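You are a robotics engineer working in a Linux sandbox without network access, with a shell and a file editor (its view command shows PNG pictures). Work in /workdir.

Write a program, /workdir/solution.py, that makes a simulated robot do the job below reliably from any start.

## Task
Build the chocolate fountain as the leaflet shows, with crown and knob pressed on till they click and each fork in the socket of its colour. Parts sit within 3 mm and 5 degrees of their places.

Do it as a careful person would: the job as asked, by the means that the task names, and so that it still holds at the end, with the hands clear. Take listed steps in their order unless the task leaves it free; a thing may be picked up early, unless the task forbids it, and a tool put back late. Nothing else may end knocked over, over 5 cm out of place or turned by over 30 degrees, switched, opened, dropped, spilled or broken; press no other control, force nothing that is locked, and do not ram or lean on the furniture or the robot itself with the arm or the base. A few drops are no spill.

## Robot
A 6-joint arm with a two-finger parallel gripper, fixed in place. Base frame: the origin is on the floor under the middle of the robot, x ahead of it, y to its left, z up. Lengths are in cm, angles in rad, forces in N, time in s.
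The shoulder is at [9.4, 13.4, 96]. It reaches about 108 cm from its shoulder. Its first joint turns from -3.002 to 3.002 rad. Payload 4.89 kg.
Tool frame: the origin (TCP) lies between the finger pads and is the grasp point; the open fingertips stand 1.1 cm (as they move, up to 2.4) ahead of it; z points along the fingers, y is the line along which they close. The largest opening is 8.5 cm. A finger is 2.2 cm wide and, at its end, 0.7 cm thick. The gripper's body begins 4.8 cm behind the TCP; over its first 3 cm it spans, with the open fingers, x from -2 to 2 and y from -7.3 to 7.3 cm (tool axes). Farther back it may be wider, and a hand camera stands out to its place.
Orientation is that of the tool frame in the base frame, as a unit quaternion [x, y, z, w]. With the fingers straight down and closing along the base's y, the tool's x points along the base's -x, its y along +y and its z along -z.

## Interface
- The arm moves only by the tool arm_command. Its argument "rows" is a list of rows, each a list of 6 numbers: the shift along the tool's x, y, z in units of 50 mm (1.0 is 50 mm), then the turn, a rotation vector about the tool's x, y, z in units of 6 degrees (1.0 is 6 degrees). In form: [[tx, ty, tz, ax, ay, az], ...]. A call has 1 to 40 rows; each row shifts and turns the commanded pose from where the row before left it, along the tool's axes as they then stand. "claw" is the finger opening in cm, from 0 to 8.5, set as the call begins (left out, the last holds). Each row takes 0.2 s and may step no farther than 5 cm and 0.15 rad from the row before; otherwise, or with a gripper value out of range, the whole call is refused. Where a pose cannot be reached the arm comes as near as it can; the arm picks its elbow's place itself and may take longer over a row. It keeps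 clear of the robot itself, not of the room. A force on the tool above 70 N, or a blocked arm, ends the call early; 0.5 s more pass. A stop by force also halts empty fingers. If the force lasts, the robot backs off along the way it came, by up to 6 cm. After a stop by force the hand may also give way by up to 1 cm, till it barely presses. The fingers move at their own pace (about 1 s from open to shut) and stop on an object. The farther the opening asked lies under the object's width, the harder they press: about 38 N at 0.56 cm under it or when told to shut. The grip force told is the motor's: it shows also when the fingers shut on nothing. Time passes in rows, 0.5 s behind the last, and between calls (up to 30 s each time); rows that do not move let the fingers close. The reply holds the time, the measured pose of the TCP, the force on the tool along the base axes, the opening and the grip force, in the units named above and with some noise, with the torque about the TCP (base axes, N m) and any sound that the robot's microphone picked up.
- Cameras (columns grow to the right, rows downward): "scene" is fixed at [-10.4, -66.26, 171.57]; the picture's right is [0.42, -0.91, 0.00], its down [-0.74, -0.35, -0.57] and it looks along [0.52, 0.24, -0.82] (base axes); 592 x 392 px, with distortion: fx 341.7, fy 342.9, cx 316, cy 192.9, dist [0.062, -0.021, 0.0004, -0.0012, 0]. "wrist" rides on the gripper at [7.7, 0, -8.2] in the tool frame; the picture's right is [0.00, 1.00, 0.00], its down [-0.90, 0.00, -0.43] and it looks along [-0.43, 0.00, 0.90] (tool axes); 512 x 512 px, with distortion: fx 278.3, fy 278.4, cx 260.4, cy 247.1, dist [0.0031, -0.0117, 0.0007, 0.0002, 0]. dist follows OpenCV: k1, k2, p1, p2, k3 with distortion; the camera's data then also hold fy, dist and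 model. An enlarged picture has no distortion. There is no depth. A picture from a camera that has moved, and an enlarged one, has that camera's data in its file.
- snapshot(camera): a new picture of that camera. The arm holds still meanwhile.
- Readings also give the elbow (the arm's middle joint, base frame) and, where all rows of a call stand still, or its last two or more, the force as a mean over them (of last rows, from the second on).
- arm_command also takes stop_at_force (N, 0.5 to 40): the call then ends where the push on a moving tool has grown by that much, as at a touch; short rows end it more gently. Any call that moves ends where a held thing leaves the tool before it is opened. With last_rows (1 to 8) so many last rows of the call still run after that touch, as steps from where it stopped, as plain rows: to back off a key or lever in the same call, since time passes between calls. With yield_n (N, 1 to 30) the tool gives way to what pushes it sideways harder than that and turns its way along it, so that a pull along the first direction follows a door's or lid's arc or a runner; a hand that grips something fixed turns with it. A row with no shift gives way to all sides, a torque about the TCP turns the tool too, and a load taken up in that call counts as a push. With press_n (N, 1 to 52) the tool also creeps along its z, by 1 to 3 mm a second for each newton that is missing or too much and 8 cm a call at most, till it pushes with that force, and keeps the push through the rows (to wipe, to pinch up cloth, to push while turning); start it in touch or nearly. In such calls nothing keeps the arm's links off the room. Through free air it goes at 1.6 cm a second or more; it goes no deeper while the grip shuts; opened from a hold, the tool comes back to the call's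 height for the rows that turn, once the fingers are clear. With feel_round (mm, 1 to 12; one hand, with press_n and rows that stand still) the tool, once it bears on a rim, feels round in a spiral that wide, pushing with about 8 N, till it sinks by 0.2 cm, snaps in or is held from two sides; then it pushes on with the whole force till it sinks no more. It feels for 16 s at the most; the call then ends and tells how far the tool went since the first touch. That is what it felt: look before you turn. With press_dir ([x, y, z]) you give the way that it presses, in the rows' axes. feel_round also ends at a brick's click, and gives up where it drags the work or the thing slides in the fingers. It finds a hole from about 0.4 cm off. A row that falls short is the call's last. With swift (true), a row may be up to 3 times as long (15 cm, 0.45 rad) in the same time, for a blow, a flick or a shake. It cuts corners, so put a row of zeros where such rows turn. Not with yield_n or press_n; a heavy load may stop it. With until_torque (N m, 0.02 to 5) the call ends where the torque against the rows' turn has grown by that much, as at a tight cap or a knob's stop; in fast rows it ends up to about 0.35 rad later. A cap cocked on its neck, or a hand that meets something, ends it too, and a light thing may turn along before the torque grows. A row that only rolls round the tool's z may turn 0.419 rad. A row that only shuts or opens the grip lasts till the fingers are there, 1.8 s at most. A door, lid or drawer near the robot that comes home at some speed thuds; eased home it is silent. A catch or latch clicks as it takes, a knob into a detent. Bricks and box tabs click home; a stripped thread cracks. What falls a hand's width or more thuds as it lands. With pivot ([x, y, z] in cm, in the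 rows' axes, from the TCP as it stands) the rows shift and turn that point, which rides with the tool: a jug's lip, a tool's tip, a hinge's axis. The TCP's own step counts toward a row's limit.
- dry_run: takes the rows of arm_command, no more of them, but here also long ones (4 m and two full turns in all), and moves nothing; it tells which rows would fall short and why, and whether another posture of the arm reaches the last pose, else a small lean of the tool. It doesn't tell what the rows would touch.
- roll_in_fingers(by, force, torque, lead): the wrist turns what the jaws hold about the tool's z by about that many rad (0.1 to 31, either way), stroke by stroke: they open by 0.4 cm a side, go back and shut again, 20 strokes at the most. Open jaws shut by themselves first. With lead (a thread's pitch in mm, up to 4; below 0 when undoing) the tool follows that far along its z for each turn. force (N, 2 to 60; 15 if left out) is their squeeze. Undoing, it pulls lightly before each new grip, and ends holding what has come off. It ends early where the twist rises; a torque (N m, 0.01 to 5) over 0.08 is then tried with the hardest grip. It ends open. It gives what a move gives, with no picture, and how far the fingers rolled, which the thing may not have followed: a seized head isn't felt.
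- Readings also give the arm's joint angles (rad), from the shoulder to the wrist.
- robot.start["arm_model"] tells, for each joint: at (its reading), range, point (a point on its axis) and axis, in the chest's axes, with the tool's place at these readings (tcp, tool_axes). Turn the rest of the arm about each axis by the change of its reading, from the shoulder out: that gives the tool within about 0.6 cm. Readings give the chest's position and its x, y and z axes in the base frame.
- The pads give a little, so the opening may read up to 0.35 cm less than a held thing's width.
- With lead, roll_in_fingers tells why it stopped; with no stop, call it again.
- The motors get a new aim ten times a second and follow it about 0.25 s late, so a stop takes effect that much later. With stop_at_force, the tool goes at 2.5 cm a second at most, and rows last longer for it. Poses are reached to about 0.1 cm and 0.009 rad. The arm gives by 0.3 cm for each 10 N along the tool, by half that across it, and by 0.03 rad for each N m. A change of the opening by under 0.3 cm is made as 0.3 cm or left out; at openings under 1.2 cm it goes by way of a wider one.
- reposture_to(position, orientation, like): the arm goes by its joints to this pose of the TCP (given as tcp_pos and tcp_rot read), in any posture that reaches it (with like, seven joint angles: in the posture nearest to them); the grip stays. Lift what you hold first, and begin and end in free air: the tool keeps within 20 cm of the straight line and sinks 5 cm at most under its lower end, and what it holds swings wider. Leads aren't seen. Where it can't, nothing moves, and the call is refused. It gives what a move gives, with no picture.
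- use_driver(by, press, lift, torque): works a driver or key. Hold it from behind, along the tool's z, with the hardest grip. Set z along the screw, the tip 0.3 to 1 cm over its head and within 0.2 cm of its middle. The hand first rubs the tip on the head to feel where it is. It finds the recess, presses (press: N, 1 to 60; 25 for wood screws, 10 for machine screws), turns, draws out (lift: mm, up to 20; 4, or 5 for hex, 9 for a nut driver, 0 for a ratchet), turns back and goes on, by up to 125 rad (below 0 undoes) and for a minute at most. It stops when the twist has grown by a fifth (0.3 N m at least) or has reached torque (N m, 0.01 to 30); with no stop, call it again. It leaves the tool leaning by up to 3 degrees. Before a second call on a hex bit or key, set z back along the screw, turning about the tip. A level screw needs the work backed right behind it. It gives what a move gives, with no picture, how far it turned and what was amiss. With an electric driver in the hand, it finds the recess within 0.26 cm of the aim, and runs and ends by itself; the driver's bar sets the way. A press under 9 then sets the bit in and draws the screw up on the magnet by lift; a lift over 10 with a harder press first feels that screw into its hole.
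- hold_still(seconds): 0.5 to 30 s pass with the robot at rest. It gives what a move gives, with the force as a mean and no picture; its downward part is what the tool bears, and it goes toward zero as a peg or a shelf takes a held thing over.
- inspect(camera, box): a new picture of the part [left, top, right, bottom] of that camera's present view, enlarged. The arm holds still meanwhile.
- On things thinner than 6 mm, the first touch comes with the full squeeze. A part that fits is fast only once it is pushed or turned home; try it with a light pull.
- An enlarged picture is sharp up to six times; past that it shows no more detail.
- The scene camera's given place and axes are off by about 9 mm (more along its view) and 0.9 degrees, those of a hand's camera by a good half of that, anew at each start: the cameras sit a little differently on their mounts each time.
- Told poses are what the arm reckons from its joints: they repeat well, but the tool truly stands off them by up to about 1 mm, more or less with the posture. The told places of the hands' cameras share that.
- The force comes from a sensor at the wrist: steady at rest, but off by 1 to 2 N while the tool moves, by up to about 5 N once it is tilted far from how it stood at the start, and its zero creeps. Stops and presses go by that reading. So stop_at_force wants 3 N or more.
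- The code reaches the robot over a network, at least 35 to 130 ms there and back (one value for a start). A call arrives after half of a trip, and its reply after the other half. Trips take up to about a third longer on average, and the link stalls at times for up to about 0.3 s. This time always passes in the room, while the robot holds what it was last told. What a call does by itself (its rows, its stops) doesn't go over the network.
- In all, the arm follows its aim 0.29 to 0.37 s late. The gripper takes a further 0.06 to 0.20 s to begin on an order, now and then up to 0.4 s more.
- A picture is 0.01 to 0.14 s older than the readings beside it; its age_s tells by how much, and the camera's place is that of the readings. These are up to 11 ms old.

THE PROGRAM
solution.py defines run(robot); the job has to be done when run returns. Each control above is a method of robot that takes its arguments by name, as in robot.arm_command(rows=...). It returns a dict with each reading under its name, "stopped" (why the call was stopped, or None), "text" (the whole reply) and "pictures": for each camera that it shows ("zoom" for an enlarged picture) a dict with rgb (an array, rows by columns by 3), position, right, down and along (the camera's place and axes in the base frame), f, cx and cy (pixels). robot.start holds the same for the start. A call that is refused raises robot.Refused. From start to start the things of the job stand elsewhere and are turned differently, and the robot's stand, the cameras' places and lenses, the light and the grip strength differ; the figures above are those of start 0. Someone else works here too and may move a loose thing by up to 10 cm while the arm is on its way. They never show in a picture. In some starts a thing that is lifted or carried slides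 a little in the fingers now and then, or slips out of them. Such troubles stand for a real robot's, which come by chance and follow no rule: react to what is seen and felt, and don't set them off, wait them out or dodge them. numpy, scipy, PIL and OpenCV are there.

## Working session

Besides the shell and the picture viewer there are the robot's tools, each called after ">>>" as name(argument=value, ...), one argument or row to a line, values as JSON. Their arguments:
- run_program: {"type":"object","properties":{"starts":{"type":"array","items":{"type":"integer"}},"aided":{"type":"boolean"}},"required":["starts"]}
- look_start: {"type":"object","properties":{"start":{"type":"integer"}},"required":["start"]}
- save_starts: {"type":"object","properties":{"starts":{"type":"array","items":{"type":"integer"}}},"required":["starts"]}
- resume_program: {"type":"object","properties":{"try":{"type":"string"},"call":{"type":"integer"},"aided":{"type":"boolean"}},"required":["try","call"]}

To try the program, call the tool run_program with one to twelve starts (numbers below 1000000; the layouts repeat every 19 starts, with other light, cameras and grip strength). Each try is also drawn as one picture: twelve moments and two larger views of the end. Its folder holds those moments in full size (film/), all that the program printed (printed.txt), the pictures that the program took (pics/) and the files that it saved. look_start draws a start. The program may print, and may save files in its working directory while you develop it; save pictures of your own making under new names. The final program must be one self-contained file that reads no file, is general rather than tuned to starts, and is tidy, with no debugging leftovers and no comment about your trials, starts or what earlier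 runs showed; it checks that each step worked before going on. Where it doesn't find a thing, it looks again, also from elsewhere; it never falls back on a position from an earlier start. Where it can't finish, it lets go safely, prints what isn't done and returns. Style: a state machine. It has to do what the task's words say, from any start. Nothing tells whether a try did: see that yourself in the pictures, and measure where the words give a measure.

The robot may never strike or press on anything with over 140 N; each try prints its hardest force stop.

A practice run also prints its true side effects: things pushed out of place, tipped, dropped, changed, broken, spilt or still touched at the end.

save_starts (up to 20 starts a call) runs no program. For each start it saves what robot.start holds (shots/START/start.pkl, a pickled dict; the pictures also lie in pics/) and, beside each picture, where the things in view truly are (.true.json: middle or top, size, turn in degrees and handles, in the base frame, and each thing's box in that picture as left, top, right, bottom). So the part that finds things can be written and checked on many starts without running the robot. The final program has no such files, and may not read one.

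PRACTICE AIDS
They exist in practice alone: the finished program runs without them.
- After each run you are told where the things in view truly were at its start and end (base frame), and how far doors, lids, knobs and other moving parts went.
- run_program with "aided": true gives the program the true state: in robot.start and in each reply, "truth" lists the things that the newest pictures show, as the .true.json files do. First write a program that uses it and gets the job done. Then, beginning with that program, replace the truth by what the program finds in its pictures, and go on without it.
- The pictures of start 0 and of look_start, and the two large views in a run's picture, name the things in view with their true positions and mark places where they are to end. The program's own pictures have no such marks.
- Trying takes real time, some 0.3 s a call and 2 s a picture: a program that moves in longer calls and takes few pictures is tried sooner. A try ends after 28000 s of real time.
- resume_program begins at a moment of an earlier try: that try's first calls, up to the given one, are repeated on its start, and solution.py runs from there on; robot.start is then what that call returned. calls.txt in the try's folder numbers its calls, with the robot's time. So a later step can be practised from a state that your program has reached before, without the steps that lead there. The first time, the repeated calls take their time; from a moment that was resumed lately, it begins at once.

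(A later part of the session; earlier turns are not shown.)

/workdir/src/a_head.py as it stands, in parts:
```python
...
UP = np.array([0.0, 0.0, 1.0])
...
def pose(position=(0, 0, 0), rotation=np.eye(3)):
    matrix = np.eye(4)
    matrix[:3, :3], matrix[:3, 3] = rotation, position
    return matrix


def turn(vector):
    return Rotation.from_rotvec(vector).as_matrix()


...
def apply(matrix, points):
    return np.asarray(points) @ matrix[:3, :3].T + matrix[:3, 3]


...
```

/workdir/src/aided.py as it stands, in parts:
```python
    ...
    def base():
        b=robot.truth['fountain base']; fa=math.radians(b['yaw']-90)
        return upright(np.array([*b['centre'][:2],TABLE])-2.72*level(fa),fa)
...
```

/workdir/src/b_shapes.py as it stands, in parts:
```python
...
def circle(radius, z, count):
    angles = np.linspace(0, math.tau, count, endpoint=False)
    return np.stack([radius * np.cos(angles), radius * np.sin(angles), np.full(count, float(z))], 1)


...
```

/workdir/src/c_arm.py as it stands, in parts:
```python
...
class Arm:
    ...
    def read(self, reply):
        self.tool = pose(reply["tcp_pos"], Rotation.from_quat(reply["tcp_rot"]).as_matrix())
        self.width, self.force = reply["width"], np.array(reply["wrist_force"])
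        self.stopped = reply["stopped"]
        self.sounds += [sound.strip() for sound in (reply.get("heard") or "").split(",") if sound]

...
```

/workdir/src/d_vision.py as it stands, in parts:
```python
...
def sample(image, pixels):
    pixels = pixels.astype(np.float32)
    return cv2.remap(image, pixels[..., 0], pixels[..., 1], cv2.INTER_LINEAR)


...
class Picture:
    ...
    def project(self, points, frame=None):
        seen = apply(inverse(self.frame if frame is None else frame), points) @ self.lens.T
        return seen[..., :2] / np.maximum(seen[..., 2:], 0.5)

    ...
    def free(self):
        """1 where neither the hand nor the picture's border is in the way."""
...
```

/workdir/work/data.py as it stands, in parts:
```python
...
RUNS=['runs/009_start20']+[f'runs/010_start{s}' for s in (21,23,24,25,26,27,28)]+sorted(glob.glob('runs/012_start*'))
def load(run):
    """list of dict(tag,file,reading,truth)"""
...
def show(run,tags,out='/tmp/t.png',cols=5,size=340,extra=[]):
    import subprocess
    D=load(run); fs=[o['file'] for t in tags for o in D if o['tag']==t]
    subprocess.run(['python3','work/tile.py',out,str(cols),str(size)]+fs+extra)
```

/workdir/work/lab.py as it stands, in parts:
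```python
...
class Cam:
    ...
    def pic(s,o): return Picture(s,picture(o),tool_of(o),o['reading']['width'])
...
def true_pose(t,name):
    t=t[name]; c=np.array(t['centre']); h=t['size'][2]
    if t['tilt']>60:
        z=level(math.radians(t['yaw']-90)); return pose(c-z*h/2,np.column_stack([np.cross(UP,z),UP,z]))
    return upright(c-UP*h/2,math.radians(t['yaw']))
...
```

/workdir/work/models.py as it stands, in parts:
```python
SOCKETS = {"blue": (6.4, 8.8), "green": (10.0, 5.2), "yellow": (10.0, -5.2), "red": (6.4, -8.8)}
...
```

```bash
cd /workdir; cat src/d_vision.py work/models.py
```

```text
# ---------------------------------------------------------------- pictures

def nudges(steps):
    """Poses for rows of three shifts and a rotation vector."""
    steps = np.atleast_2d(steps)
    matrices = np.tile(np.eye(4), (len(steps), 1, 1))
    matrices[:, :3, :3], matrices[:, :3, 3] = turn(steps[:, 3:]), steps[:, :3]
    return matrices


def sample(image, pixels):
    pixels = pixels.astype(np.float32)
    return cv2.remap(image, pixels[..., 0], pixels[..., 1], cv2.INTER_LINEAR)


def doubled(vectors):
    """Vectors at twice their angle, so that opposite ones become alike."""
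    x, y = vectors[..., 0], vectors[..., 1]
    return np.stack([x * x - y * y, 2 * x * y], -1)


def edge_field(shades, faint=0.12):
    """The doubled direction of the gradient: of length 1 on a clear edge and near 0 elsewhere."""
    dx, dy = (cv2.Sobel(shades, cv2.CV_32F, *order) / 8 for order in ((1, 0), (0, 1)))
    xx, yy, xy = (cv2.transform(product, np.ones((1, 3))) for product in (dx * dx, dy * dy, dx * dy))
    return np.dstack([xx - yy, 2 * xy]) / (xx + yy + faint ** 2)[..., None]


def hand_blocks(opening):
    """What the hand's camera sees of the hand, in the tool frame."""
    tip, half = tip_reach(opening), opening / 2
    pad = [(1.15, half + out, tip - back) for out in (0.1, 0.8) for back in (0, 3.9)] + [(0.8, half + 1.5, tip - 0.9)]
    links = [(1.4, half + 0.3, tip - 3.2), (1.4, half + 2.6, tip - 2.9), (2.0, half / 3 + 5.6, -5.6),
             (2.0, half / 3 + 4.5, -8.5), (2.0, 1.2, -7.0)]
    palm = [(2.2, 0, -4.9), (2.2, 3.5, -4.9), (3.8, 0, -7.5), (3.8, 3.8, -7.5)]
    return [Block(np.vstack([np.array(corners) * [x, side, 1] for x in (-1, 1)]))
            for corners in (pad, links, palm) for side in (-1, 1)]


class Camera:
    """The hand's camera. Its mount starts as the robot tells it and is corrected by calibration."""

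    def __init__(self, robot, arm):
        self.robot, self.arm = robot, arm
        self.lens = robot.start["pictures"]["wrist"]
        axes = np.column_stack([self.lens[axis] for axis in ("right", "down", "along")])
        self.mount = inverse(arm.tool) @ pose(self.lens["position"], axes)

    def wide(self):
        data = self.robot.snapshot(camera="wrist")["pictures"]["wrist"]
        return Picture(self, data, self.arm.tool, self.arm.width)

    def close(self, points, margin):
        """An enlarged picture of the points and that much round them."""
        seen = apply(inverse(self.arm.tool @ self.mount), points)
        scale = self.lens["f"] / np.maximum(seen[:, 2:], 3)
        pixels = seen[:, :2] * scale + [self.lens["cx"], self.lens["cy"]]
        last = min(self.lens["rgb"].shape[:2]) - 1
        low, high = np.clip([(pixels - margin * scale).min(0), (pixels + margin * scale).max(0)], 0, last)
        size = max(last / 5, (high - low).max())
        low = np.clip((low + high - size) / 2, 0, last - size)
        data = self.robot.inspect(camera="wrist", box=[int(end) for end in (*low, *(low + size))])["pictures"]["zoom"]
        return Picture(self, data, self.arm.tool, self.arm.width)


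class Picture:
    def __init__(self, camera, data, tool, opening):
        self.camera, self.tool, self.hand = camera, tool, hand_blocks(opening)
        self.lens = np.array([[data["f"], 0, data["cx"]], [0, data.get("fy", data["f"]), data["cy"]], [0, 0, 1]])
        self.rgb = cv2.undistort(np.ascontiguousarray(data["rgb"]), self.lens, np.array(data.get("dist", [0.0] * 5)))
        self.shades = cv2.GaussianBlur(np.sqrt(self.rgb.astype(np.float32) + 4), (0, 0), 0.9)
        self.edges = edge_field(self.shades)

    @property
    def frame(self):
        return self.tool @ self.camera.mount

    @property
    def eye(self):
        return self.frame[:3, 3]

    def project(self, points, frame=None):
        seen = apply(inverse(self.frame if frame is None else frame), points) @ self.lens.T
        return seen[..., :2] / np.maximum(seen[..., 2:], 0.5)

    def scale(self, points):
        """Pixels to the cm at these points."""
        return self.lens[0, 0] / np.maximum((points - self.eye) @ self.frame[:3, 2], 3)

    def free(self):
        """1 where neither the hand nor the picture's border is in the way."""
        mask = np.zeros(self.rgb.shape[:2], np.uint8)
        mask[4:-4, 4:-4] = 1
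        for block in self.hand:
            corners = self.project(apply(self.tool, block.corners))
            cv2.fillConvexPoly(mask, cv2.convexHull(corners.round().astype(np.int32)), 0)
        return mask

    def outline(self, shapes, at, others):
        """The edge points that should show, in the shapes' frame, and the edges' normals in the picture."""
        points, directions = outline(shapes, at, self.eye, [(self.hand, self.tool), *others])
        pixels = self.project(apply(at, points))
        along = self.project(apply(at, points + 0.01 * directions)) - pixels
        shown = ((pixels > 4) & (pixels < np.array(self.rgb.shape[1::-1]) - 5)).all(1)
        return points[shown], unit(along[shown, ::-1] * [1, -1])

    def nearest_edges(self, pixels, normals, reach):
        """How far along each normal the best edge lies, and how clear it is (0 to 1)."""
        offsets = np.arange(-math.ceil(reach) - 1.5, math.ceil(reach) + 1.6, 0.5)
        probes = pixels[:, None] + offsets[:, None] * normals[:, None]
        shades = sample(self.shades, probes)
        slope = np.linalg.norm(shades[:, 2:] - shades[:, :-2], axis=2)
        clear = (sample(self.edges, probes[:, 2:-2]) * doubled(normals)[:, None]).sum(2)
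        left, middle, right = slope[:, :-2], slope[:, 1:-1], slope[:, 2:]
        peaks = (middle > left) & (middle >= right) & (np.abs(offsets[2:-2]) <= reach)
        merit = peaks * np.maximum(clear, 0) * middle ** 0.3 * np.exp(-(offsets[2:-2] / reach) ** 2)
        best = np.arange(len(pixels)), merit.argmax(1)
        fine = 0.25 * (left - right)[best] / np.minimum((left - 2 * middle + right)[best], -1e-6)
        return offsets[2:-2][best[1]] + np.clip(fine, -0.25, 0.25), np.maximum(clear * peaks, 0)[best]


@dataclass
class Match:
    at: np.ndarray
    support: float  # the share of its outline that lies on edges of the pictures
    points: int     # how much outline there was to see


def refine(pictures, shapes, guess, frame, slack, others=(), camera_slack=None, reaches=(0.25, 0.15, 0.1, 0.07)):
    """Draws the shapes' outline onto the pictures' edges. slack is how far the guess may be off: three
    shifts and three turns in the axes of frame. With camera_slack the camera's mount is fitted too."""
    slack = np.concatenate([slack, np.zeros(6) if camera_slack is None else camera_slack])
    loose, change = np.flatnonzero(slack), np.zeros(12)
    camera, first_mount = pictures[0].camera, pictures[0].camera.mount

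    def poses(values):
        moved, camera_moved = nudges(values.reshape(2, 6))
        return frame @ moved @ inverse(frame) @ guess, first_mount @ camera_moved

    for reach in (*reaches, None):
        at, camera.mount = poses(change)
        trials = [poses(change + 1e-4 * np.eye(12)[k]) for k in loose]
        rows = []
        for picture in pictures:
            points, normals = picture.outline(shapes, at, others)
            if len(points) < 8:
                continue
            pixels, scale = picture.project(apply(at, points)), picture.scale(apply(at, points)).mean()
            offsets, clear = picture.nearest_edges(pixels, normals, max(1.5, (reach or 0.06) * scale))
            slopes = [((picture.project(apply(trial, points), picture.tool @ mount) - pixels) * normals).sum(1) / 1e-4
                      for trial, mount in trials]
            noise = max(0.5, 0.03 * scale)
            rows.append(np.column_stack([clear, offsets / noise, *(slope / noise for slope in slopes)]))
        if not rows:
            return Match(guess, 0.0, 0)
        table = np.vstack(rows)
        clear, offsets, slopes = table[:, 0], table[:, 1], table[:, 2:]
        if reach is None:
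            return Match(at, float((clear > 0.5).mean()), len(clear))
        step, prior = np.zeros(len(loose)), slack[loose] ** -2.0
        for softness in (16, 6, 2, 1):
            weights = 0.1 * clear ** 2 / (1 + (offsets - slopes @ step) ** 2 / softness)
            step = np.linalg.solve(slopes.T * weights @ slopes + np.diag(prior),
                                   slopes.T * weights @ offsets - prior * change[loose])
        change[loose] += step


def locate(pictures, shapes, guess, frame, ranges, slack, others=(), tries=4):
    """Tries the shapes at a grid of poses round the guess and refines the best few. ranges maps an axis
    (0 to 2 shifts, 3 to 5 turns, in the axes of frame) to the values to try."""
    grid = np.meshgrid(*ranges.values(), indexing="ij")
    steps = np.zeros((grid[0].size, 6))
    steps[:, list(ranges)] = np.stack(grid, -1).reshape(len(steps), -1)
    trials = frame @ nudges(steps) @ inverse(frame) @ guess
    scores = np.zeros(len(trials))
    for picture in pictures:
        points, normals = picture.outline(shapes, guess, others)
        if len(points) < 8:
            continue
        points, normals = (values[::1 + len(points) // 300] for values in (points, normals))
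        blur = max(0.6, 0.06 * picture.scale(apply(guess, points)).mean())
        edges = cv2.GaussianBlur(picture.edges, (0, 0), blur)
        for first in range(0, len(trials), 2000):
            some = trials[first:first + 2000]
            pixels = picture.project(points @ some[:, :3, :3].transpose(0, 2, 1) + some[:, None, :3, 3])
            scores[first:first + 2000] += (sample(edges, pixels) * doubled(normals)).sum((1, 2))
    peaks = np.flatnonzero(scores == maximum_filter(scores.reshape(grid[0].shape), 3).ravel())
    matches = [refine(pictures, shapes, trials[k], frame, slack, others)
               for k in peaks[np.argsort(-scores[peaks])[:tries]]]
    most = max(match.points for match in matches)
    return max(matches, key=lambda match: match.support * math.sqrt(match.points / max(most, 1)))
SOCKETS = {"blue": (6.4, 8.8), "green": (10.0, 5.2), "yellow": (10.0, -5.2), "red": (6.4, -8.8)}
PIN = (10.6, 0.0)
def tier(rim,bore):
    return [Turned((bore,1.26),(rim-0.5,0),(rim,0),(rim,0.27),(bore+0.41,1.5),(bore+0.41,2.5),(bore,2.5))]
SHAPES={
'fountain base':[Turned((0,2.05),(6.95,2.05),(6.95,3.95),(6.8,4.25),(6.5,4.4),(5.8,4.4),(5.8,4.45),(0,4.45)),Turned((0,4.47),(1.26,4.47),(1.26,6.77),(1.06,7.0),(0.57,7.0),(0.42,6.8),(0.42,5.2),(0,5.2))]+[Turned((0.45,2),(0.93,2),(0.93,6.0),(0.61,6.0),(0.45,5.85),spot=s) for s in SOCKETS.values()],
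'speed knob':[Turned((0,0),(1.19,0),(1.19,1.58),(1.13,1.72),(1.0,1.78),(0,1.8))],
'fountain basin':[Turned((1.32,0),(6.1,0),(7.95,1.65),(8.0,3.37),(7.65,3.37),(7.6,1.68),(6.0,0.28),(1.32,0.28))],
'auger':[Turned((0,0),(0.37,0),(0.37,1.8),(0.9,1.8),(0.9,2.05),(0.44,2.05),(0.44,12.65),(0.4,12.75),(0.3,12.8),(0,12.8)),Screw(1.11,2.3,12.55,1.63)],
'fountain column':[Turned((1.32,0),(2.38,0),(2.38,4.55),(2.13,4.8),(2.13,7.8),(1.88,8.03),(1.88,10.89),(1.62,11.1),(1.62,14.15),(1.32,14.15))],
'large tier':tier(5.86,2.19),'medium tier':tier(4.77,1.94),'small tier':tier(3.73,1.69),
'fountain crown':[Turned((1.7,0),(2.05,0),(2.05,0.7),(2.6,1.3),(2.6,2.2),(2.3,2.2),(2.19,1.43),(1.34,1.1),(1.34,0.75),(1.7,0.75))],
}
for c in SOCKETS: SHAPES[c+' dipping fork']=[Turned((0,3.55),(0.65,3.55),(0.65,10.2),(0.58,10.43),(0.42,10.57),(0.2,10.6),(0,10.6)),Turned((0,0),(0.36,0),(0.36,2.1),(0.13,2.2),(0.13,3.55),(0,3.55),rings=False)]
```

```bash
cd /workdir; cat src/aided.py
```

```text
def zoom(robot,arm,points,tag,margin=1.0):
    cam=arm.tool@MOUNT; c=apply(inverse(cam),points); c[:,2]=np.maximum(c[:,2],3)
    uv=c[:,:2]/c[:,2:]*278.3+[260.4,247.1]; m=margin*278/c[:,2].min()
    lo,hi=uv.min(0)-m,uv.max(0)+m; size=min(max(86,(hi-lo).max()),511); lo=np.clip((lo+hi-size)/2,0,511-size)
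    robot.tag=tag; robot.inspect(camera='wrist',box=[int(v) for v in (*lo,*(lo+size))]); robot.tag=''
def hull(part,at):
    return apply(at,[(r*math.cos(a),r*math.sin(a),z) for r,z0,z1 in part.steps for z in(z0,z1) for a in HEADINGS[::3]])
def true_pose(robot,part):
    t=robot.truth[part.name]; c=np.array(t['centre'])
    if t['tilt']>60:
        z=level(math.radians(t['yaw']-90)); return pose(c-z*part.height/2,np.column_stack([np.cross(UP,z),UP,z]))
    return upright(c-UP*part.height/2)
def run(robot):
    global MOUNT
    arm=Arm(robot); p=robot.start['pictures']['wrist']
    MOUNT=inverse(arm.tool)@pose(p['position'],np.column_stack([p['right'],p['down'],p['along']]))
    def snap(tag):
        robot.tag=tag; robot.snapshot(camera='wrist'); robot.tag=''
    arm.move(shifted(arm.tool,UP*(114-arm.tool[2,3])))
    for az,r,tilt in [(-15,58,-20),(-45,54,-20),(-75,58,-20),(-72,72,0),(-45,72,0),(-18,72,0)]:
        a=math.radians(az); arm.move(pose(SHOULDER*[1,1,0]+level(a)*r+UP*116,attitude(a,math.radians(tilt))),4.5); snap('survey')
    def base():
        b=robot.truth['fountain base']; fa=math.radians(b['yaw']-90)
        return upright(np.array([*b['centre'][:2],TABLE])-2.72*level(fa),fa)
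    def room(skip=None):
        d=base_drums(base())
        for q in ORDER:
            if q is not skip and q.name in robot.truth: d+=q.drums(true_pose(robot,q))
        if 'leaflet' not in robot.truth: return Room(d,[])
        l=robot.truth['leaflet']; slab=pose(l['centre'],turn(UP*math.radians(l['yaw']+90))@turn([0,0.6,0]))
        return Room(d,[(slab,np.array([0.8,21.5,16.5]))])
    note(robot.truth.get('leaflet'),robot.truth.get('fork rest'),robot.truth.get('auger stand'))
    B=base(); mid=apply(B,[2.7,0,4])
    for rel in (-2.1,0,2.1):
        R=attitude(azimuth(mid)+rel); goal=pose(mid+UP*21-R@[-5,0,0],R)
        arm.travel(room().route(arm.aim,goal,OPEN)); zoom(robot,arm,apply(B,[(2.7+11*math.cos(a),11*math.sin(a),z) for a in HEADINGS for z in(0,6)]),'calib')
    def inhand(part,held,tag):
        t=robot.truth[part.name]; d=apply(inverse(arm.tool),t['centre'])-apply(held,UP*part.height/2)
        note('  inhand',tag,d,'tilt',t['tilt'],'expected',round(math.degrees(slant(arm.tool@held))),'w',arm.width,arm.sounds)
    for part in ORDER:
      for attempt in range(3):
        try:
            note('==',part.name); arm.sounds=[]
            at=true_pose(robot,part); rm=room(part); seat=part.seat_on(base()); pre=part.width+1.5; best=None
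            if slant(at)>0.3 and part not in FORKS: note('TIPPED',robot.truth[part.name]); break
            for tilt in ((35,30,25,20,10,0) if part in FORKS else (0,15,25,35,45)):
                G=[lying_grasp(part,at,math.radians(tilt),part.grip)] if part in FORKS else upright_grasps(part,at,math.radians(tilt))
                c=rm.crowding(G,pre,4); g=G[c.argmin()]; held=inverse(g)@at
                F=fitting_poses(shifted(seat,UP*(2.3 if part is LARGE else 0)),held); c2=rm.crowding(F,pre,part.entry+1)
                tot=c.min()+c2.min()+(abs(tilt-35) if part in FORKS else tilt*3)
                if best is None or tot<best[0]: best=(tot,tilt,g,held,c.min(),c2.min())
            tot,tilt,g,held,c1,c2=best; note('plan',tot,tilt,c1,c2,solve_arm(g[None])[1])
            if not np.isfinite(tot): break
            arm.set_fingers(OPEN)
            hover=shifted(g,UP*(part.height-part.grip+5 if part not in FORKS else 9))
            while solve_arm(hover[None])[0][0]<0: hover=shifted(hover,-level(azimuth(hover[:3,3])))
            arm.travel(room().route(arm.aim,hover,OPEN)); zoom(robot,arm,hull(part,at),'look '+part.name,1.5)
            if np.linalg.norm(true_pose(robot,part)[:3,3]-at[:3,3])>0.3: note('MOVED',true_pose(robot,part)[:3,3]-at[:3,3]); continue
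            arm.set_fingers(pre); arm.settle(shifted(g,UP*(part.height-part.grip+0.8 if part not in FORKS else 2.5))); zoom(robot,arm,hull(part,at),'near '+part.name)
            if np.linalg.norm(true_pose(robot,part)[:3,3]-at[:3,3])>0.3: note('MOVED late',true_pose(robot,part)[:3,3]-at[:3,3]); continue
            if arm.feel(g,6): note('touched on the way down',arm.tool[:3,3]-g[:3,3],arm.force)
            arm.set_fingers(0); held=inverse(arm.tool)@at; inhand(part,held,'gripped')
            arm.move(shifted(arm.aim,UP*3),1); zoom(robot,arm,hull(part,arm.tool@held),'lifted '+part.name); inhand(part,held,'lifted')
            F=fitting_poses(shifted(seat,UP*(2.3 if part is LARGE else 0)),held); f=F[rm.crowding(F,pre,part.entry+1).argmin()]; f=shifted(f,-UP*(2.3 if part is LARGE else 0))
            load=carry_balls(held[None],part.balls())[0]
            arm.travel(rm.route(arm.aim,shifted(f,UP*(part.entry+2.5)),part.width,load)); snap('over '+part.name); inhand(part,held,'over')
            if np.linalg.norm(part.seat_on(base())[:3,3]-seat[:3,3])>0.15: note('BASE MOVED',part.seat_on(base())[:3,3]-seat[:3,3]); f=shifted(f,part.seat_on(base())[:3,3]-seat[:3,3]); seat=part.seat_on(base())
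            zoom(robot,arm,hull(part,arm.tool@held),'held '+part.name); zoom(robot,arm,np.vstack([hull(part,arm.tool@held),hull(part,seat)]),'both '+part.name)
            d=np.array(robot.truth[part.name]['centre'])-apply(arm.tool@held,UP*part.height/2)
            if np.linalg.norm(d)>0.17: note('SLID',d); f=shifted(f,-d)
            arm.settle(shifted(f,UP*(part.entry+0.6))); zero=arm.force.copy()
            goal=shifted(f,UP*(2.4 if part is LARGE and tilt<30 else -0.3))
            for k in range(3):
                met=arm.feel(goal,5,0.25); left=arm.tool[2,3]-f[2,3]; side=(arm.force-zero)*[1,1,0]
                note('  down',met,left,arm.force-zero,arm.sounds,arm.stopped if met and 'force' not in arm.stopped else '')
                if not met or left<0.3 or arm.width<0.1: break
                r=robot.arm_command(rows=[[0]*6]*3,press_n=6,feel_round=4,press_dir=(-UP@arm.tool[:3,:3]).tolist()); arm.read(r); arm.aim=arm.tool.copy()
                note('  felt',arm.tool[:3,3]-f[:3,3],r['stopped']); goal[:2,3]=arm.tool[:2,3]
                if arm.tool[2,3]-f[2,3]<0.3: break
            inhand(part,held,'down')
            arm.set_fingers(pre); arm.move(shifted(arm.aim,UP*(part.height-part.grip+2)),1.5)
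            if part.clicks:
                R=attitude(attitude_of(arm.aim)[0]); w=0.6 if part is KNOB else 4.1
                top=pose(seat[:3,3]+UP*(part.height+tip_reach(w)),R); arm.set_fingers(w); arm.settle(shifted(top,UP*1.2))
                for force in (6,12,18,26):
                    if 'snap' in arm.sounds: break
                    arm.feel(shifted(top,-UP*1.2),force,0.06); note('  press',force,arm.tool[2,3]-top[2,3],arm.sounds)
                arm.move(shifted(top,UP*4))
            zoom(robot,arm,hull(part,seat),'placed '+part.name)
            t=robot.truth[part.name]; note('  RESULT',np.array(t['centre'])-apply(seat,UP*part.height/2),t['tilt'],arm.sounds)
            break
        except Trouble as e:
            note('TROUBLE',e,arm.sounds,arm.width,arm.tool[:3,3]); robot.hold_still(seconds=1.5); robot.snapshot(camera='scene'); snap('trouble'); note(robot.truth[part.name])
            if arm.width>0.2 and arm.opening==0 and 'left the tool' not in str(e): return
            arm.move(shifted(arm.aim,UP*3))
    arm.move(shifted(arm.aim,UP*10)); snap('end')
```

```bash
cd /workdir; for f in data lab cal parts held mount tile; do echo "#### $f"; cat work/$f.py; done; ls runs runs/012_start29 runs/012_start29/pics | head -120; cat shots/0/pics/000_scene.true.json | head -c 3000
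```

```text
#### data
import pickle,glob,os,json,cv2,numpy as np
RUNS=['runs/009_start20']+[f'runs/010_start{s}' for s in (21,23,24,25,26,27,28)]+sorted(glob.glob('runs/012_start*'))
def load(run):
    """list of dict(tag,file,reading,truth)"""
    L=pickle.load(open(f'{run}/log.pkl','rb'))
    fs=sorted((f for f in glob.glob(f'{run}/pics/*.png') if not os.path.basename(f).startswith('000')),key=lambda f:int(os.path.basename(f).split('_')[0]))
    out=[];last=None;truth={}
    for l in L:
        if 'tcp_pos' in l: last=l
        truth={**truth,**{t['name']:t for t in l.get('truth',[])}}
        if l['call'] in('snapshot','inspect'): out.append(dict(tag=l['tag'],n=l['n'],reading=last,truth=truth,args=l['args']))
    assert len(out)==len(fs),(run,len(out),len(fs))
    for o,f in zip(out,fs): o['file']=f
    return out
def picture(o):
    d=json.load(open(o['file'][:-4]+'.json')); d['rgb']=cv2.imread(o['file'])[...,::-1].copy(); return d
def show(run,tags,out='/tmp/t.png',cols=5,size=340,extra=[]):
    import subprocess
    D=load(run); fs=[o['file'] for t in tags for o in D if o['tag']==t]
    subprocess.run(['python3','work/tile.py',out,str(cols),str(size)]+fs+extra)
#### lab
import sys,time; sys.path.insert(0,'/workdir/work')
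from data import *
for f in ('src/a_head.py','src/b_shapes.py','src/c_arm.py','src/d_vision.py','work/models.py'): exec(compile(open(f).read(),f,'exec'))
np.set_printoptions(precision=2,suppress=True,linewidth=160)
NOMINAL=pose([7.7,0,-8.2],np.column_stack([[0,1,0],[-0.9026,0,-0.4305],[-0.4305,0,0.9026]]))
def tool_of(o): return pose(o['reading']['tcp_pos'],Rotation.from_quat(o['reading']['tcp_rot']).as_matrix())
class Cam:
    def __init__(s,run):
        s.mount=np.load(run+'/mount.npy') if os.path.exists(run+'/mount.npy') else NOMINAL
    def pic(s,o): return Picture(s,picture(o),tool_of(o),o['reading']['width'])
def base_true(t):
    b=t['fountain base']; fa=math.radians(b['yaw']-90); return upright(np.array([*b['centre'][:2],TABLE])-2.72*level(fa),fa)
def true_pose(t,name):
    t=t[name]; c=np.array(t['centre']); h=t['size'][2]
    if t['tilt']>60:
        z=level(math.radians(t['yaw']-90)); return pose(c-z*h/2,np.column_stack([np.cross(UP,z),UP,z]))
    return upright(c-UP*h/2,math.radians(t['yaw']))
def draw(p,items,others=()):
    im=p.rgb[...,::-1].copy(); im=(255*(im/255.)**0.7).astype(np.uint8); m=p.free(); im[(cv2.dilate(m,np.ones((3,3)))!=m)]=(255,255,0)
    for shapes,at in items:
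        pts,n=p.outline(shapes,at,others)
        if len(pts)<2: continue
        px=p.project(apply(at,pts)); off,cl=p.nearest_edges(px,n,max(1.5,0.06*p.scale(apply(at,pts)).mean()))
        for q,c in zip(px,cl): cv2.circle(im,(int(q[0]*8),int(q[1]*8)),8,(0,255,0) if c>0.5 else (255,0,255),-1,cv2.LINE_AA,3)
    return im
def sheet(ims,cols=3,size=512,out='/tmp/t.png'):
    ims=[cv2.resize(i,(size,size),interpolation=cv2.INTER_AREA) for i in ims]
    while len(ims)%cols: ims.append(ims[0]*0)
    cv2.imwrite(out,np.vstack([np.hstack(ims[i:i+cols]) for i in range(0,len(ims),cols)]))
def label(im,s):
    cv2.putText(im,s,(4,20),0,0.6,(0,255,255),2); return im
#### cal
exec(open('work/lab.py').read())
ims=[]
for r in RUNS:
    t0=time.time(); D=load(r); cam=Cam(r); cam.mount=NOMINAL; C=[o for o in D if o['tag']=='calib']; P=[cam.pic(o) for o in C]; B=base_true(C[-1]['truth']); S=SHAPES['fountain base']
    # per picture free pose, then mount from these
    ms=[]
    for p in P:
        fr=pose(apply(B,[2.7,0,4]),np.column_stack([p.frame[:3,0],np.cross(unit(p.eye-apply(B,[2.7,0,4])),p.frame[:3,0]),unit(p.eye-apply(B,[2.7,0,4]))]))
        fr[:3,:3]=Rotation.from_matrix(fr[:3,:3]).as_matrix()
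        a=np.arange(-1.6,1.61,0.16)
        ms.append(locate([p],S,B,fr,{0:a,1:a,2:np.arange(-2,2.1,0.5),5:np.arange(-0.06,0.061,0.02)},[1,1,1,.02,.02,.03]))
    E=[inverse(p.tool)@B@inverse(m.at)@p.frame for p,m in zip(P,ms)]
    cam.mount=pose(np.mean([e[:3,3] for e in E],0),Rotation.from_matrix([e[:3,:3] for e in E]).mean().as_matrix())
    m=refine(P,S,B,B,[1,1,0,0,0,.05],camera_slack=[1,1,1,.03,.03,.03],reaches=(.3,.25,.2,.15,.1,.07,.07))
    np.save(r+'/mount.npy',cam.mount); np.save(r+'/base.npy',m.at); cam.error=inverse(NOMINAL)@cam.mount
    print(r[-7:],np.array([x.support for x in ms]),round(m.support,2),m.points,m.at[:3,3]-B[:3,3],round(math.degrees(bearing(m.at[:3,0])-bearing(B[:3,0])),1),cam.error[:3,3],np.degrees(Rotation.from_matrix(cam.error[:3,:3]).as_rotvec()),round(time.time()-t0,1))
    if len(ims)<3: ims.append(draw(P[len(ims)],[(S,m.at)]))
sheet(ims)
#### parts
exec(open('work/lab.py').read())
names=sys.argv[2:]; tag=sys.argv[1]; ims=[]
for r in RUNS[::1]:
    D=load(r); cam=Cam(r)
    for name in names:
        O=[o for o in D if o['tag']==tag+' '+name]
        if not O: continue
        o=O[-1]; p=cam.pic(o); T=true_pose(o['truth'],name); S=SHAPES[name]; a=np.arange(-0.8,0.81,0.1)
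        if name=='auger': m=locate([p],S,T,T,{0:a[4:-4],1:a[4:-4],5:np.arange(0,6.28,0.3)},[.5,.5,0,0,0,1])
        elif 'fork' in name: m=locate([p],S,T,pose(apply(T,[0,0,7]),T[:3,:3]),{0:a,2:a,4:np.arange(-.1,.11,.025)},[.5,0,.5,0,.1,0])
        else: m=locate([p],S,T,T,{0:a,1:a},[.5,.5,0,0,0,0])
        d=(m.at[:3,3]-T[:3,3])@p.tool[:3,:3]
        if 'fork' in name: d=(apply(m.at,[0,0,5.3])-apply(T,[0,0,5.3]))@T[:3,:3]
        ims.append((name,d,m.support,m.points,r,p,S,m.at,wrap(bearing(m.at[:3,0])-bearing(T[:3,0]))))
out=[]
for name in names:
    X=[x for x in ims if x[0]==name]; d=np.array([x[1] for x in X]); s=np.array([x[2] for x in X])
    print(name,len(X),'mean',d.mean(0),'sd',d.std(0),'max',np.abs(d).max(0),'support',np.sort(s)[[0,1,len(s)//2,-1]],'pts',min(x[3] for x in X))
    if name=='auger': print(np.degrees([x[-1] for x in X]).round())
    x=X[np.argsort(s)[len(s)//2]]; out.append(label(draw(x[5],[(x[6],x[7])]),x[4][-7:]))
sheet(out,3,512)
#### held
exec(open('work/lab.py').read())
tag=sys.argv[1]; names=sys.argv[2:]; ims=[]
GR={'speed knob':1.1,'fountain basin':2.7,'auger':11,'fountain column':12.8,'fountain crown':1.7}
for r in RUNS:
    D=load(r); cam=Cam(r); L=pickle.load(open(r+'/log.pkl','rb'))
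    for name in names:
        O=[o for o in D if o['tag']==tag+' '+name]
        if not O: continue
        o=O[-1]; near=[q for q in D if q['tag']=='near '+name][-1]; g=[l for l in L if l['n']>near['n'] and l['args'].get('claw')==0][0]
        S=SHAPES[name]; T=true_pose(near['truth'],name); pn=cam.pic(near); a=np.arange(-0.4,0.41,0.1)
        if 'fork' in name: m0=locate([pn],S,T,pose(apply(T,[0,0,7]),T[:3,:3]),{0:a,2:a},[.5,0,.5,0,.1,0],tries=1)
        elif name=='auger': m0=locate([pn],S,T,T,{0:a,1:a,5:np.arange(0,6.28,0.3)},[.5,.5,0,0,0,1],tries=2)
        else: m0=locate([pn],S,T,T,{0:a,1:a},[.5,.5,0,0,0,0],tries=1)
        h=S[0].height; off=apply(m0.at,UP*h/2)-near['truth'][name]['centre']
        G=tool_of(dict(reading=g)); held=inverse(G)@m0.at
        p=cam.pic(o); t0=time.time(); zc=GR.get(name,7.05 if 'fork' in name else 2.1)
        if 'basin' in name:
            c=apply(held,UP*zc)*[0,0,1]; fr=p.tool@pose(c)
            m=locate([p],S,p.tool@held,fr,{0:np.arange(-.3,.31,.15),2:np.arange(-.15,.9,.15),3:np.arange(-.2,.2,.02),4:np.arange(-.1,.11,.025)},[.3,.1,.5,.1,.1,.03])
        else:
            held[1,3]-=apply(held,UP*zc)[1]; fr=p.tool@pose(apply(held,UP*zc))
            a=np.arange(-.24,.25,.08); m=locate([p],S,p.tool@held,fr,{0:a,1:a[1:-1],2:a},[.2,.15,.1,.01,.02,.02 if name!='auger' else .1],tries=2)
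        d=(apply(m.at,UP*h/2)-o['truth'][name]['centre']-off)@p.tool[:3,:3]
        ims.append((name,d,m.support,m.points,r,p,S,m.at,math.degrees(slant(m.at))-o['truth'][name]['tilt'],time.time()-t0))
out=[]
for name in names:
    X=[x for x in ims if x[0]==name]; d=np.array([x[1] for x in X]); s=np.array([x[2] for x in X]); tl=np.array([x[8] for x in X])
    print(name,len(X),'mean',d.mean(0),'sd',d.std(0),'max',np.abs(d).max(0),'support',np.sort(s)[[0,1,len(s)//2,-1]],'pts',min(x[3] for x in X),'tilt',np.sort(tl)[[0,len(s)//2,-2,-1]].round(1),round(X[0][9],1))
    x=X[np.linalg.norm(d,axis=1).argmax()]; out.append(label(draw(x[5],[(x[6],x[7])]),x[4][-7:]))
sheet(out,3,480)
#### mount
exec(open('work/lab.py').read())
for r in RUNS[:12]:
    A=[];b=[];ang=[];tags=[]
    for o in load(r):
        if o['args']['camera']!='wrist': continue
        d=json.load(open(o['file'][:-4]+'.json')); rd=o['reading']; T=pose(rd['tcp_pos'],Rotation.from_quat(rd['tcp_rot']).as_matrix())
        A.append(np.hstack([T[:3,:3],np.eye(3)])); b.append(np.array(d['position'])-T[:3,3]); tags.append(o['tag'])
        ang.append(Rotation.from_matrix(T[:3,:3].T@told_pose(d)[:3,:3]).as_rotvec())
    A=np.array(A);b=np.array(b); k=np.array([t.split(' ')[0] in('near','held','lifted','both','calib','look') for t in tags])
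    x=np.linalg.lstsq(A[k].reshape(-1,6),b[k].ravel(),rcond=None)[0]; res=np.linalg.norm(A@x-b,axis=1)
    print(r[-7:],x,'res',np.percentile(res,[50,90,100]),tags[res.argmax()],np.degrees(np.std(ang,0)),rd['chest position'])
#### tile
import sys,cv2,numpy as np
out,cols,size=sys.argv[1],int(sys.argv[2]),int(sys.argv[3])
ims=[]
for f in sys.argv[4:]:
    im=cv2.imread(f); h,w=im.shape[:2]; s=size/max(h,w)
    im=cv2.resize(im,(int(w*s),int(h*s)),interpolation=cv2.INTER_AREA)
    c=np.zeros((size,size,3),np.uint8); c[:im.shape[0],:im.shape[1]]=im
    cv2.putText(c,'/'.join(f.split('/')[-3:] if 'pics' in f else f.split('/')[-2:])[:-4],(3,14),0,0.42,(0,255,255),1)
    ims.append(c)
while len(ims)%cols: ims.append(ims[0]*0)
cv2.imwrite(out,np.vstack([np.hstack(ims[i:i+cols]) for i in range(0,len(ims),cols)]))
runs:
002_start1
003_start1
004_start1
005_start1
006_start1
007_start7
008_start1
009_start20
009_start29
010_start21
010_start22
010_start23
010_start24
010_start25
010_start26
010_start27
010_start28
010_start29
010_start30
011_start25
012_start22
012_start29
012_start30
012_start31
012_start32
012_start33
012_start34
012_start35
012_start36
012_start37
012_start38
012_start42

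runs/012_start29:
base.npy
calls.txt
error.npy
film
film.png
log.pkl
log.txt
mount.npy
pics
printed.txt
solution.py

runs/012_start29/pics:
000_scene.json
000_scene.png
000_wrist.json
000_wrist.png
003_wrist.json
003_wrist.png
006_wrist.json
006_wrist.png
008_wrist.json
008_wrist.png
010_wrist.json
010_wrist.png
013_wrist.json
013_wrist.png
015_wrist.json
015_wrist.png
018_zoom.json
018_zoom.png
020_zoom.json
020_zoom.png
023_zoom.json
023_zoom.png
027_zoom.json
027_zoom.png
033_zoom.json
033_zoom.png
038_zoom.json
038_zoom.png
040_wrist.json
040_wrist.png
041_zoom.json
041_zoom.png
043_zoom.json
043_zoom.png
062_zoom.json
062_zoom.png
066_zoom.json
066_zoom.png
069_zoom.json
069_zoom.png
074_zoom.json
074_zoom.png
078_scene.json
078_scene.png
079_wrist.json
079_wrist.png
084_zoom.json
084_zoom.png
088_zoom.json
088_zoom.png
093_zoom.json
093_zoom.png
097_scene.json
097_scene.png
098_wrist.json
098_wrist.png
102_zoom.json
102_zoom.png
106_zoom.json
106_zoom.png
112_scene.json
112_scene.png
113_wrist.json
113_wrist.png
118_zoom.json
118_zoom.png
121_zoom.json
121_zoom.png
126_zoom.json
126_zoom.png
128_wrist.json
128_wrist.png
{"time_s": 0.0, "things": [{"name": "fountain base", "centre": [48.3, -46.9, 77.5], "size": [22.0, 20.6, 7.0], "yaw": 46.0, "tilt": 0, "foot_top_z": [74.0, 81.0], "box": [305, 175, 375, 238]}, {"name": "fountain basin", "centre": [71.4, -37.4, 75.7], "size": [15.8, 15.8, 3.4], "yaw": -136.0, "tilt": 0, "foot_top_z": [74.0, 77.4], "box": [318, 133, 361, 169]}, {"name": "auger", "centre": [32.6, -62.2, 81.0], "size": [2.2, 2.2, 12.8], "yaw": -110.0, "tilt": 0, "foot_top_z": [74.6, 87.4], "box": [363, 250, 373, 270]}, {"name": "fountain column", "centre": [25.1, -51.2, 81.1], "size": [4.6, 4.6, 14.2], "yaw": -26.0, "tilt": 0, "foot_top_z": [74.0, 88.2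], "box": [313, 252, 329, 286]}, {"name": "large tier", "centre": [25.1, -76.8, 75.2], "size": [11.6, 11.6, 2.5], "yaw": 97.0, "tilt": 0, "foot_top_z": [74.0, 76.5], "box": [384, 294, 428, 339]}, {"name": "medium tier", "centre": [80.1, -24.2, 75.2], "size": [9.5, 9.5, 2.5], "yaw": 143.0, "tilt": 0, "foot_top_z": [74.0, 76.5], "box": [304, 120, 328, 139]}, {"name": "small tier", "centre": [90.4, -17.3, 75.2], "size": [7.3, 7.3, 2.5], "yaw": -31.0, "tilt": 0, "foot_top_z": [74.0, 76.5], "box": [303, 100, 321, 114]}, {"name": "green dipping fork", "centre": [60.3, -12.3, 76.0], "size": [1.3, 1.3, 10.6], "yaw": -114.0, "tilt": 90, "foot_top_z": [75.3, 76.8], "box": [253, 144, 276, 160]}, {"name": "red dipping fork", "centre": [58.6, -16.0, 76.0], "size": [1.3, 1.3, 10.6], "yaw": -114.0, "tilt": 90, "foot_top_z": [75.3, 76.8], "box": [259, 149, 283, 165]}, {"name": "blue dipping fork", "centre": [57.0, -19.6, 76.0], "size": [1.3, 1.3, 10.6], "yaw": -114.0, "tilt": 90, "foot_top_z": [75.3, 76.8], "box": [265, 155, 290, 172]}, {"name": "yellow dipping fork", "centre": [55.3, -23.4, 76.0], "size": [1.3, 1.3, 10.6], "yaw": -114.0, "tilt": 90, "foot_top_z": [75.3, 76.8], "box": [273, 162, 297, 179]}, {"name": "fountain crown", "centre": [75.5, -13.3, 75.1], "size": [5.0, 5.0, 2.2], "yaw": -142.0, "tilt": 0, "foot_top_z": [74.0, 76.2], "box": [279, 120, 293, 133]}, {"name": "speed knob", "centre": [34.3, -32.7, 74.9], "size": [2.4, 2.4, 1.8], "yaw": -149.0, "tilt": 0, "foot_top_z": [74.0, 75.8], "box": [277, 224, 284, 233]}, {"name": "fork rest", "centre": [57.9, -18.0, 74.9], "size": [16.0, 9.0, 1.9], "yaw": -114.0, "tilt": 0, "foot_top_z": [74.0, 75.9], "box": [254, 145, 299, 183]}]}
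```

View /workdir/start0/pics/000_scene.png

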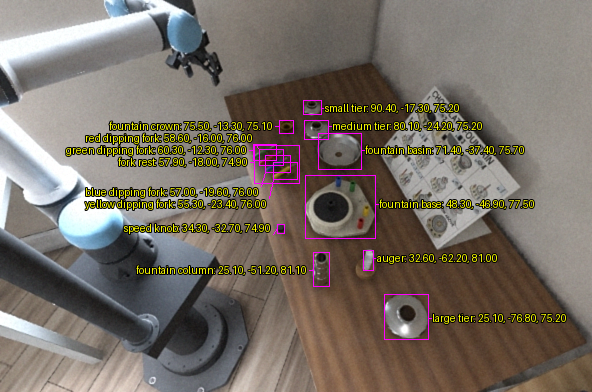

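```bash
cd /workdir; python3 -c "
import sys; sys.path.insert(0,'work')
from data import *
show('runs/012_start29',['survey'],cols=3,size=512)
"
```

```text
(no output)
```

View /tmp/t.png

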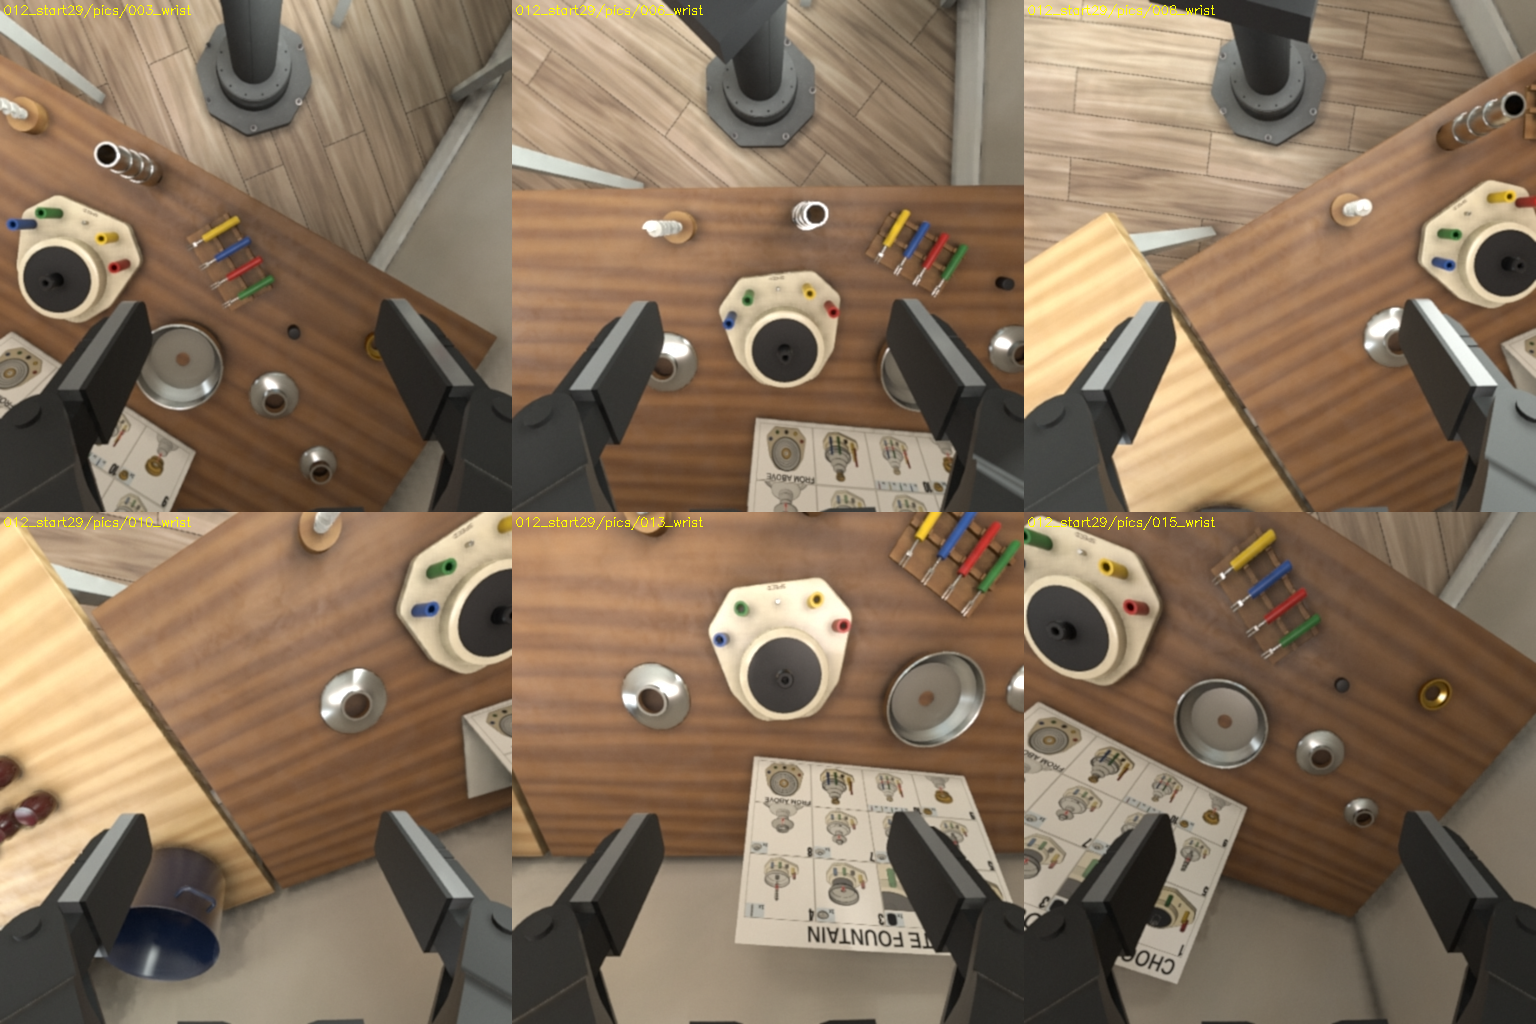

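```bash
cd /workdir; cat > work/colours.py <<'E'
exec(open('work/lab.py').read())
from collections import defaultdict
S=defaultdict(list)
def tone(rgb):
    l=np.log(np.asarray(rgb,float)+8); return np.stack([l[...,0]-l[...,1],l[...,2]-l[...,1],l.mean(-1)],-1)
for r in RUNS:
    D=load(r); cam=Cam(r); O=[o for o in D if o['tag']=='survey']; T=[o for o in D if o['tag']=='calib'][0]['truth']; B=np.load(r+'/base.npy')
    for o in O:
        p=cam.pic(o); fr=p.free()
        def col(name,pts):
            px=p.project(pts); ok=sample(fr,px[None])[0]>0
            if ok.all(): S[name].append(tone(np.median(sample(p.rgb,px[None])[0],0)))
        col('table',apply(B,circle(13,0,30)+[2.7,0,0])); col('cream',apply(B,circle(1,2,10)+[9,2.4,0])); col('disc',apply(B,circle(4,4.4,30)))
        for c,s in SOCKETS.items(): col('socket '+c,apply(B,circle(.75,6,20)+[*s,0]))
        for n,pts in {'speed knob':circle(.6,1.8,12),'fountain crown':circle(2.1,1.5,20),'auger':np.outer(np.arange(4,12),UP),'large tier':circle(4.4,.8,20),'small tier':circle(3,.8,20),'fountain basin':circle(4,.3,20),'fountain column':np.outer(np.arange(2,12),UP),**{c+' dipping fork':np.outer(np.arange(4.5,10,.5),UP) for c in SOCKETS}}.items():
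            if n in T: col(n,apply(true_pose(T,n),pts))
        if 'auger' in T: col('stand',apply(true_pose(T,'auger'),circle(2.2,1.8,20)))
        if 'leaflet' in T:
            l=T['leaflet']; slab=pose(l['centre'],turn(UP*math.radians(l['yaw']+90))@turn([0,0.6,0]))
            col('leaflet',apply(slab,[(0,y,z) for y in(-12,-6,0,6,12) for z in (-12,-9,-6,-3)]))
for n,v in S.items():
    v=np.array(v); print(f'{n:22s}',len(v),np.median(v,0),np.percentile(v,2,0),np.percentile(v,98,0))
E
python3 work/colours.py; python3 - <<'E'
import json,glob
names=set()
for f in glob.glob('/workdir/shots/*/pics/*.true.json'):
    for t in json.load(open(f))['things']: names.add(t['name'])
print(names)
E
head -1 runs/012_start*/log.txt | cut -c1-420 | grep -v '^$' | head -12
```

```text
cream                  102 [ 0.05 -0.15  5.31] [-0.02 -0.24  4.66] [ 0.1  -0.02  5.55]
disc                   85 [ 0.03 -0.05  4.18] [-0.03 -0.11  3.61] [0.11 0.03 4.88]
socket blue            89 [-0.17  0.3   4.72] [-0.33 -0.15  4.05] [0.21 0.45 5.24]
socket green           97 [-0.29 -0.42  4.72] [-0.47 -0.58  4.14] [ 0.18 -0.17  5.4 ]
socket red             88 [ 0.66 -0.16  4.61] [ 0.27 -0.29  4.06] [ 1.01 -0.05  5.11]
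small tier             42 [ 0.08 -0.14  4.61] [ 0.02 -0.25  4.06] [ 0.19 -0.07  5.13]
fountain basin         65 [ 0.06 -0.11  4.73] [-0.01 -0.19  4.48] [ 0.13 -0.03  5.07]
fountain column        54 [ 0.17 -0.19  4.51] [ 0.03 -0.38  3.32] [ 0.32 -0.07  5.  ]
blue dipping fork      70 [-0.27  0.42  4.66] [-0.43  0.23  4.16] [-0.1   0.53  5.12]
green dipping fork     72 [-0.41 -0.49  4.55] [-0.59 -0.62  3.97] [-0.2  -0.31  5.05]
yellow dipping fork    74 [ 0.13 -0.97  5.  ] [ 0.01 -1.39  4.53] [ 0.22 -0.45  5.41]
red dipping fork       73 [ 0.92 -0.08  4.55] [ 0.57 -0.21  3.97] [ 1.16 -0.01  5.06]
table                  38 [ 0.27 -0.28  4.59] [ 0.18 -0.36  4.18] [ 0.33 -0.21  4.94]
socket yellow          85 [ 0.11 -0.71  5.07] [ 0.04 -1.1   4.56] [ 0.22 -0.29  5.31]
stand                  76 [ 0.22 -0.33  4.9 ] [ 0.16 -0.43  4.51] [ 0.28 -0.22  5.15]
auger                  65 [ 0.01 -0.06  5.26] [-0.04 -0.13  4.86] [0.09 0.   5.57]
large tier             59 [ 0.06 -0.13  4.81] [-0.   -0.17  4.59] [ 0.12 -0.05  5.08]
leaflet                22 [ 0.03 -0.09  5.21] [-0.01 -0.14  4.94] [ 0.07 -0.03  5.41]
speed knob             48 [ 0.05 -0.07  4.  ] [-0.01 -0.23  3.49] [0.22 0.02 4.92]
fountain crown         48 [ 0.28 -0.86  4.19] [ 0.2  -1.1   3.74] [ 0.38 -0.6   4.6 ]
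{'fountain base', 'red dipping fork', 'fountain crown', 'auger stand', 'small tier', 'medium tier', 'fork rest', 'fountain column', 'green dipping fork', 'leaflet', 'large tier', 'yellow dipping fork', 'speed knob', 'fountain basin', 'auger', 'blue dipping fork'}
==> runs/012_start22/log.txt <==
[13 16s] {'name': 'leaflet', 'centre': [79.5, -69.7, 87.3], 'size': [42.0, 19.3, 26.5], 'yaw': -138.0, 'tilt': 0, 'foot_top_z': [74.0, 100.5]} {'name': 'fork rest', 'centre': [52.8, -29.2, 74.9], 'size': [16.0, 9.0, 1.9], 'yaw': -156.0, 'tilt': 0, 'foot_top_z': [74.0, 75.9]} {'name': 'auger stand', 'centre': [27.8, -66.3, 75.2], 'size': [5.6, 5.6, 2.4], 'yaw': -99.0, 'tilt': 0, 'foot_top_z': [74.0, 76.4]}
==> runs/012_start29/log.txt <==
[13 15s] None {'name': 'fork rest', 'centre': [64.1, -21.4, 74.9], 'size': [16.0, 9.0, 1.9], 'yaw': -165.0, 'tilt': 0, 'foot_top_z': [74.0, 75.9]} {'name': 'auger stand', 'centre': [30.1, -47.8, 75.2], 'size': [5.6, 5.6, 2.4], 'yaw': -138.0, 'tilt': 0, 'foot_top_z': [74.0, 76.4]}
==> runs/012_start30/log.txt <==
[13 16s] {'name': 'leaflet', 'centre': [72.2, -76.5, 87.3], 'size': [42.0, 19.3, 26.5], 'yaw': -136.0, 'tilt': 0, 'foot_top_z': [74.0, 100.5]} {'name': 'fork rest', 'centre': [44.3, -36.3, 74.9], 'size': [16.0, 9.0, 1.9], 'yaw': -133.0, 'tilt': 0, 'foot_top_z': [74.0, 75.9]} {'name': 'auger stand', 'centre': [21.5, -59.2, 75.2], 'size': [5.6, 5.6, 2.4], 'yaw': -121.0, 'tilt': 0, 'foot_top_z': [74.0, 76.4]}
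==> runs/012_start31/log.txt <==
[13 17s] None {'name': 'fork rest', 'centre': [72.4, -22.7, 74.9], 'size': [16.0, 9.0, 1.9], 'yaw': -144.0, 'tilt': 0, 'foot_top_z': [74.0, 75.9]} {'name': 'auger stand', 'centre': [55.2, -59.7, 75.2], 'size': [5.6, 5.6, 2.4], 'yaw': -126.0, 'tilt': 0, 'foot_top_z': [74.0, 76.4]}
==> runs/012_start32/log.txt <==
[13 16s] {'name': 'leaflet', 'centre': [72.7, -68.9, 87.3], 'size': [42.0, 19.3, 26.5], 'yaw': -132.0, 'tilt': 0, 'foot_top_z': [74.0, 100.5]} {'name': 'fork rest', 'centre': [54.3, -23.8, 74.9], 'size': [16.0, 9.0, 1.9], 'yaw': -162.0, 'tilt': 0, 'foot_top_z': [74.0, 75.9]} {'name': 'auger stand', 'centre': [16.6, -58.3, 75.2], 'size': [5.6, 5.6, 2.4], 'yaw': -113.0, 'tilt': 0, 'foot_top_z': [74.0, 76.4]}
==> runs/012_start33/log.txt <==
[13 16s] {'name': 'leaflet', 'centre': [77.7, -54.2, 87.3], 'size': [42.0, 19.3, 26.5], 'yaw': -136.0, 'tilt': 0, 'foot_top_z': [74.0, 100.5]} {'name': 'fork rest', 'centre': [55.5, -20.3, 74.9], 'size': [16.0, 9.0, 1.9], 'yaw': -156.0, 'tilt': 0, 'foot_top_z': [74.0, 75.9]} {'name': 'auger stand', 'centre': [18.5, -44.1, 75.2], 'size': [5.6, 5.6, 2.4], 'yaw': -167.0, 'tilt': 0, 'foot_top_z': [74.0, 76.4]}
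```

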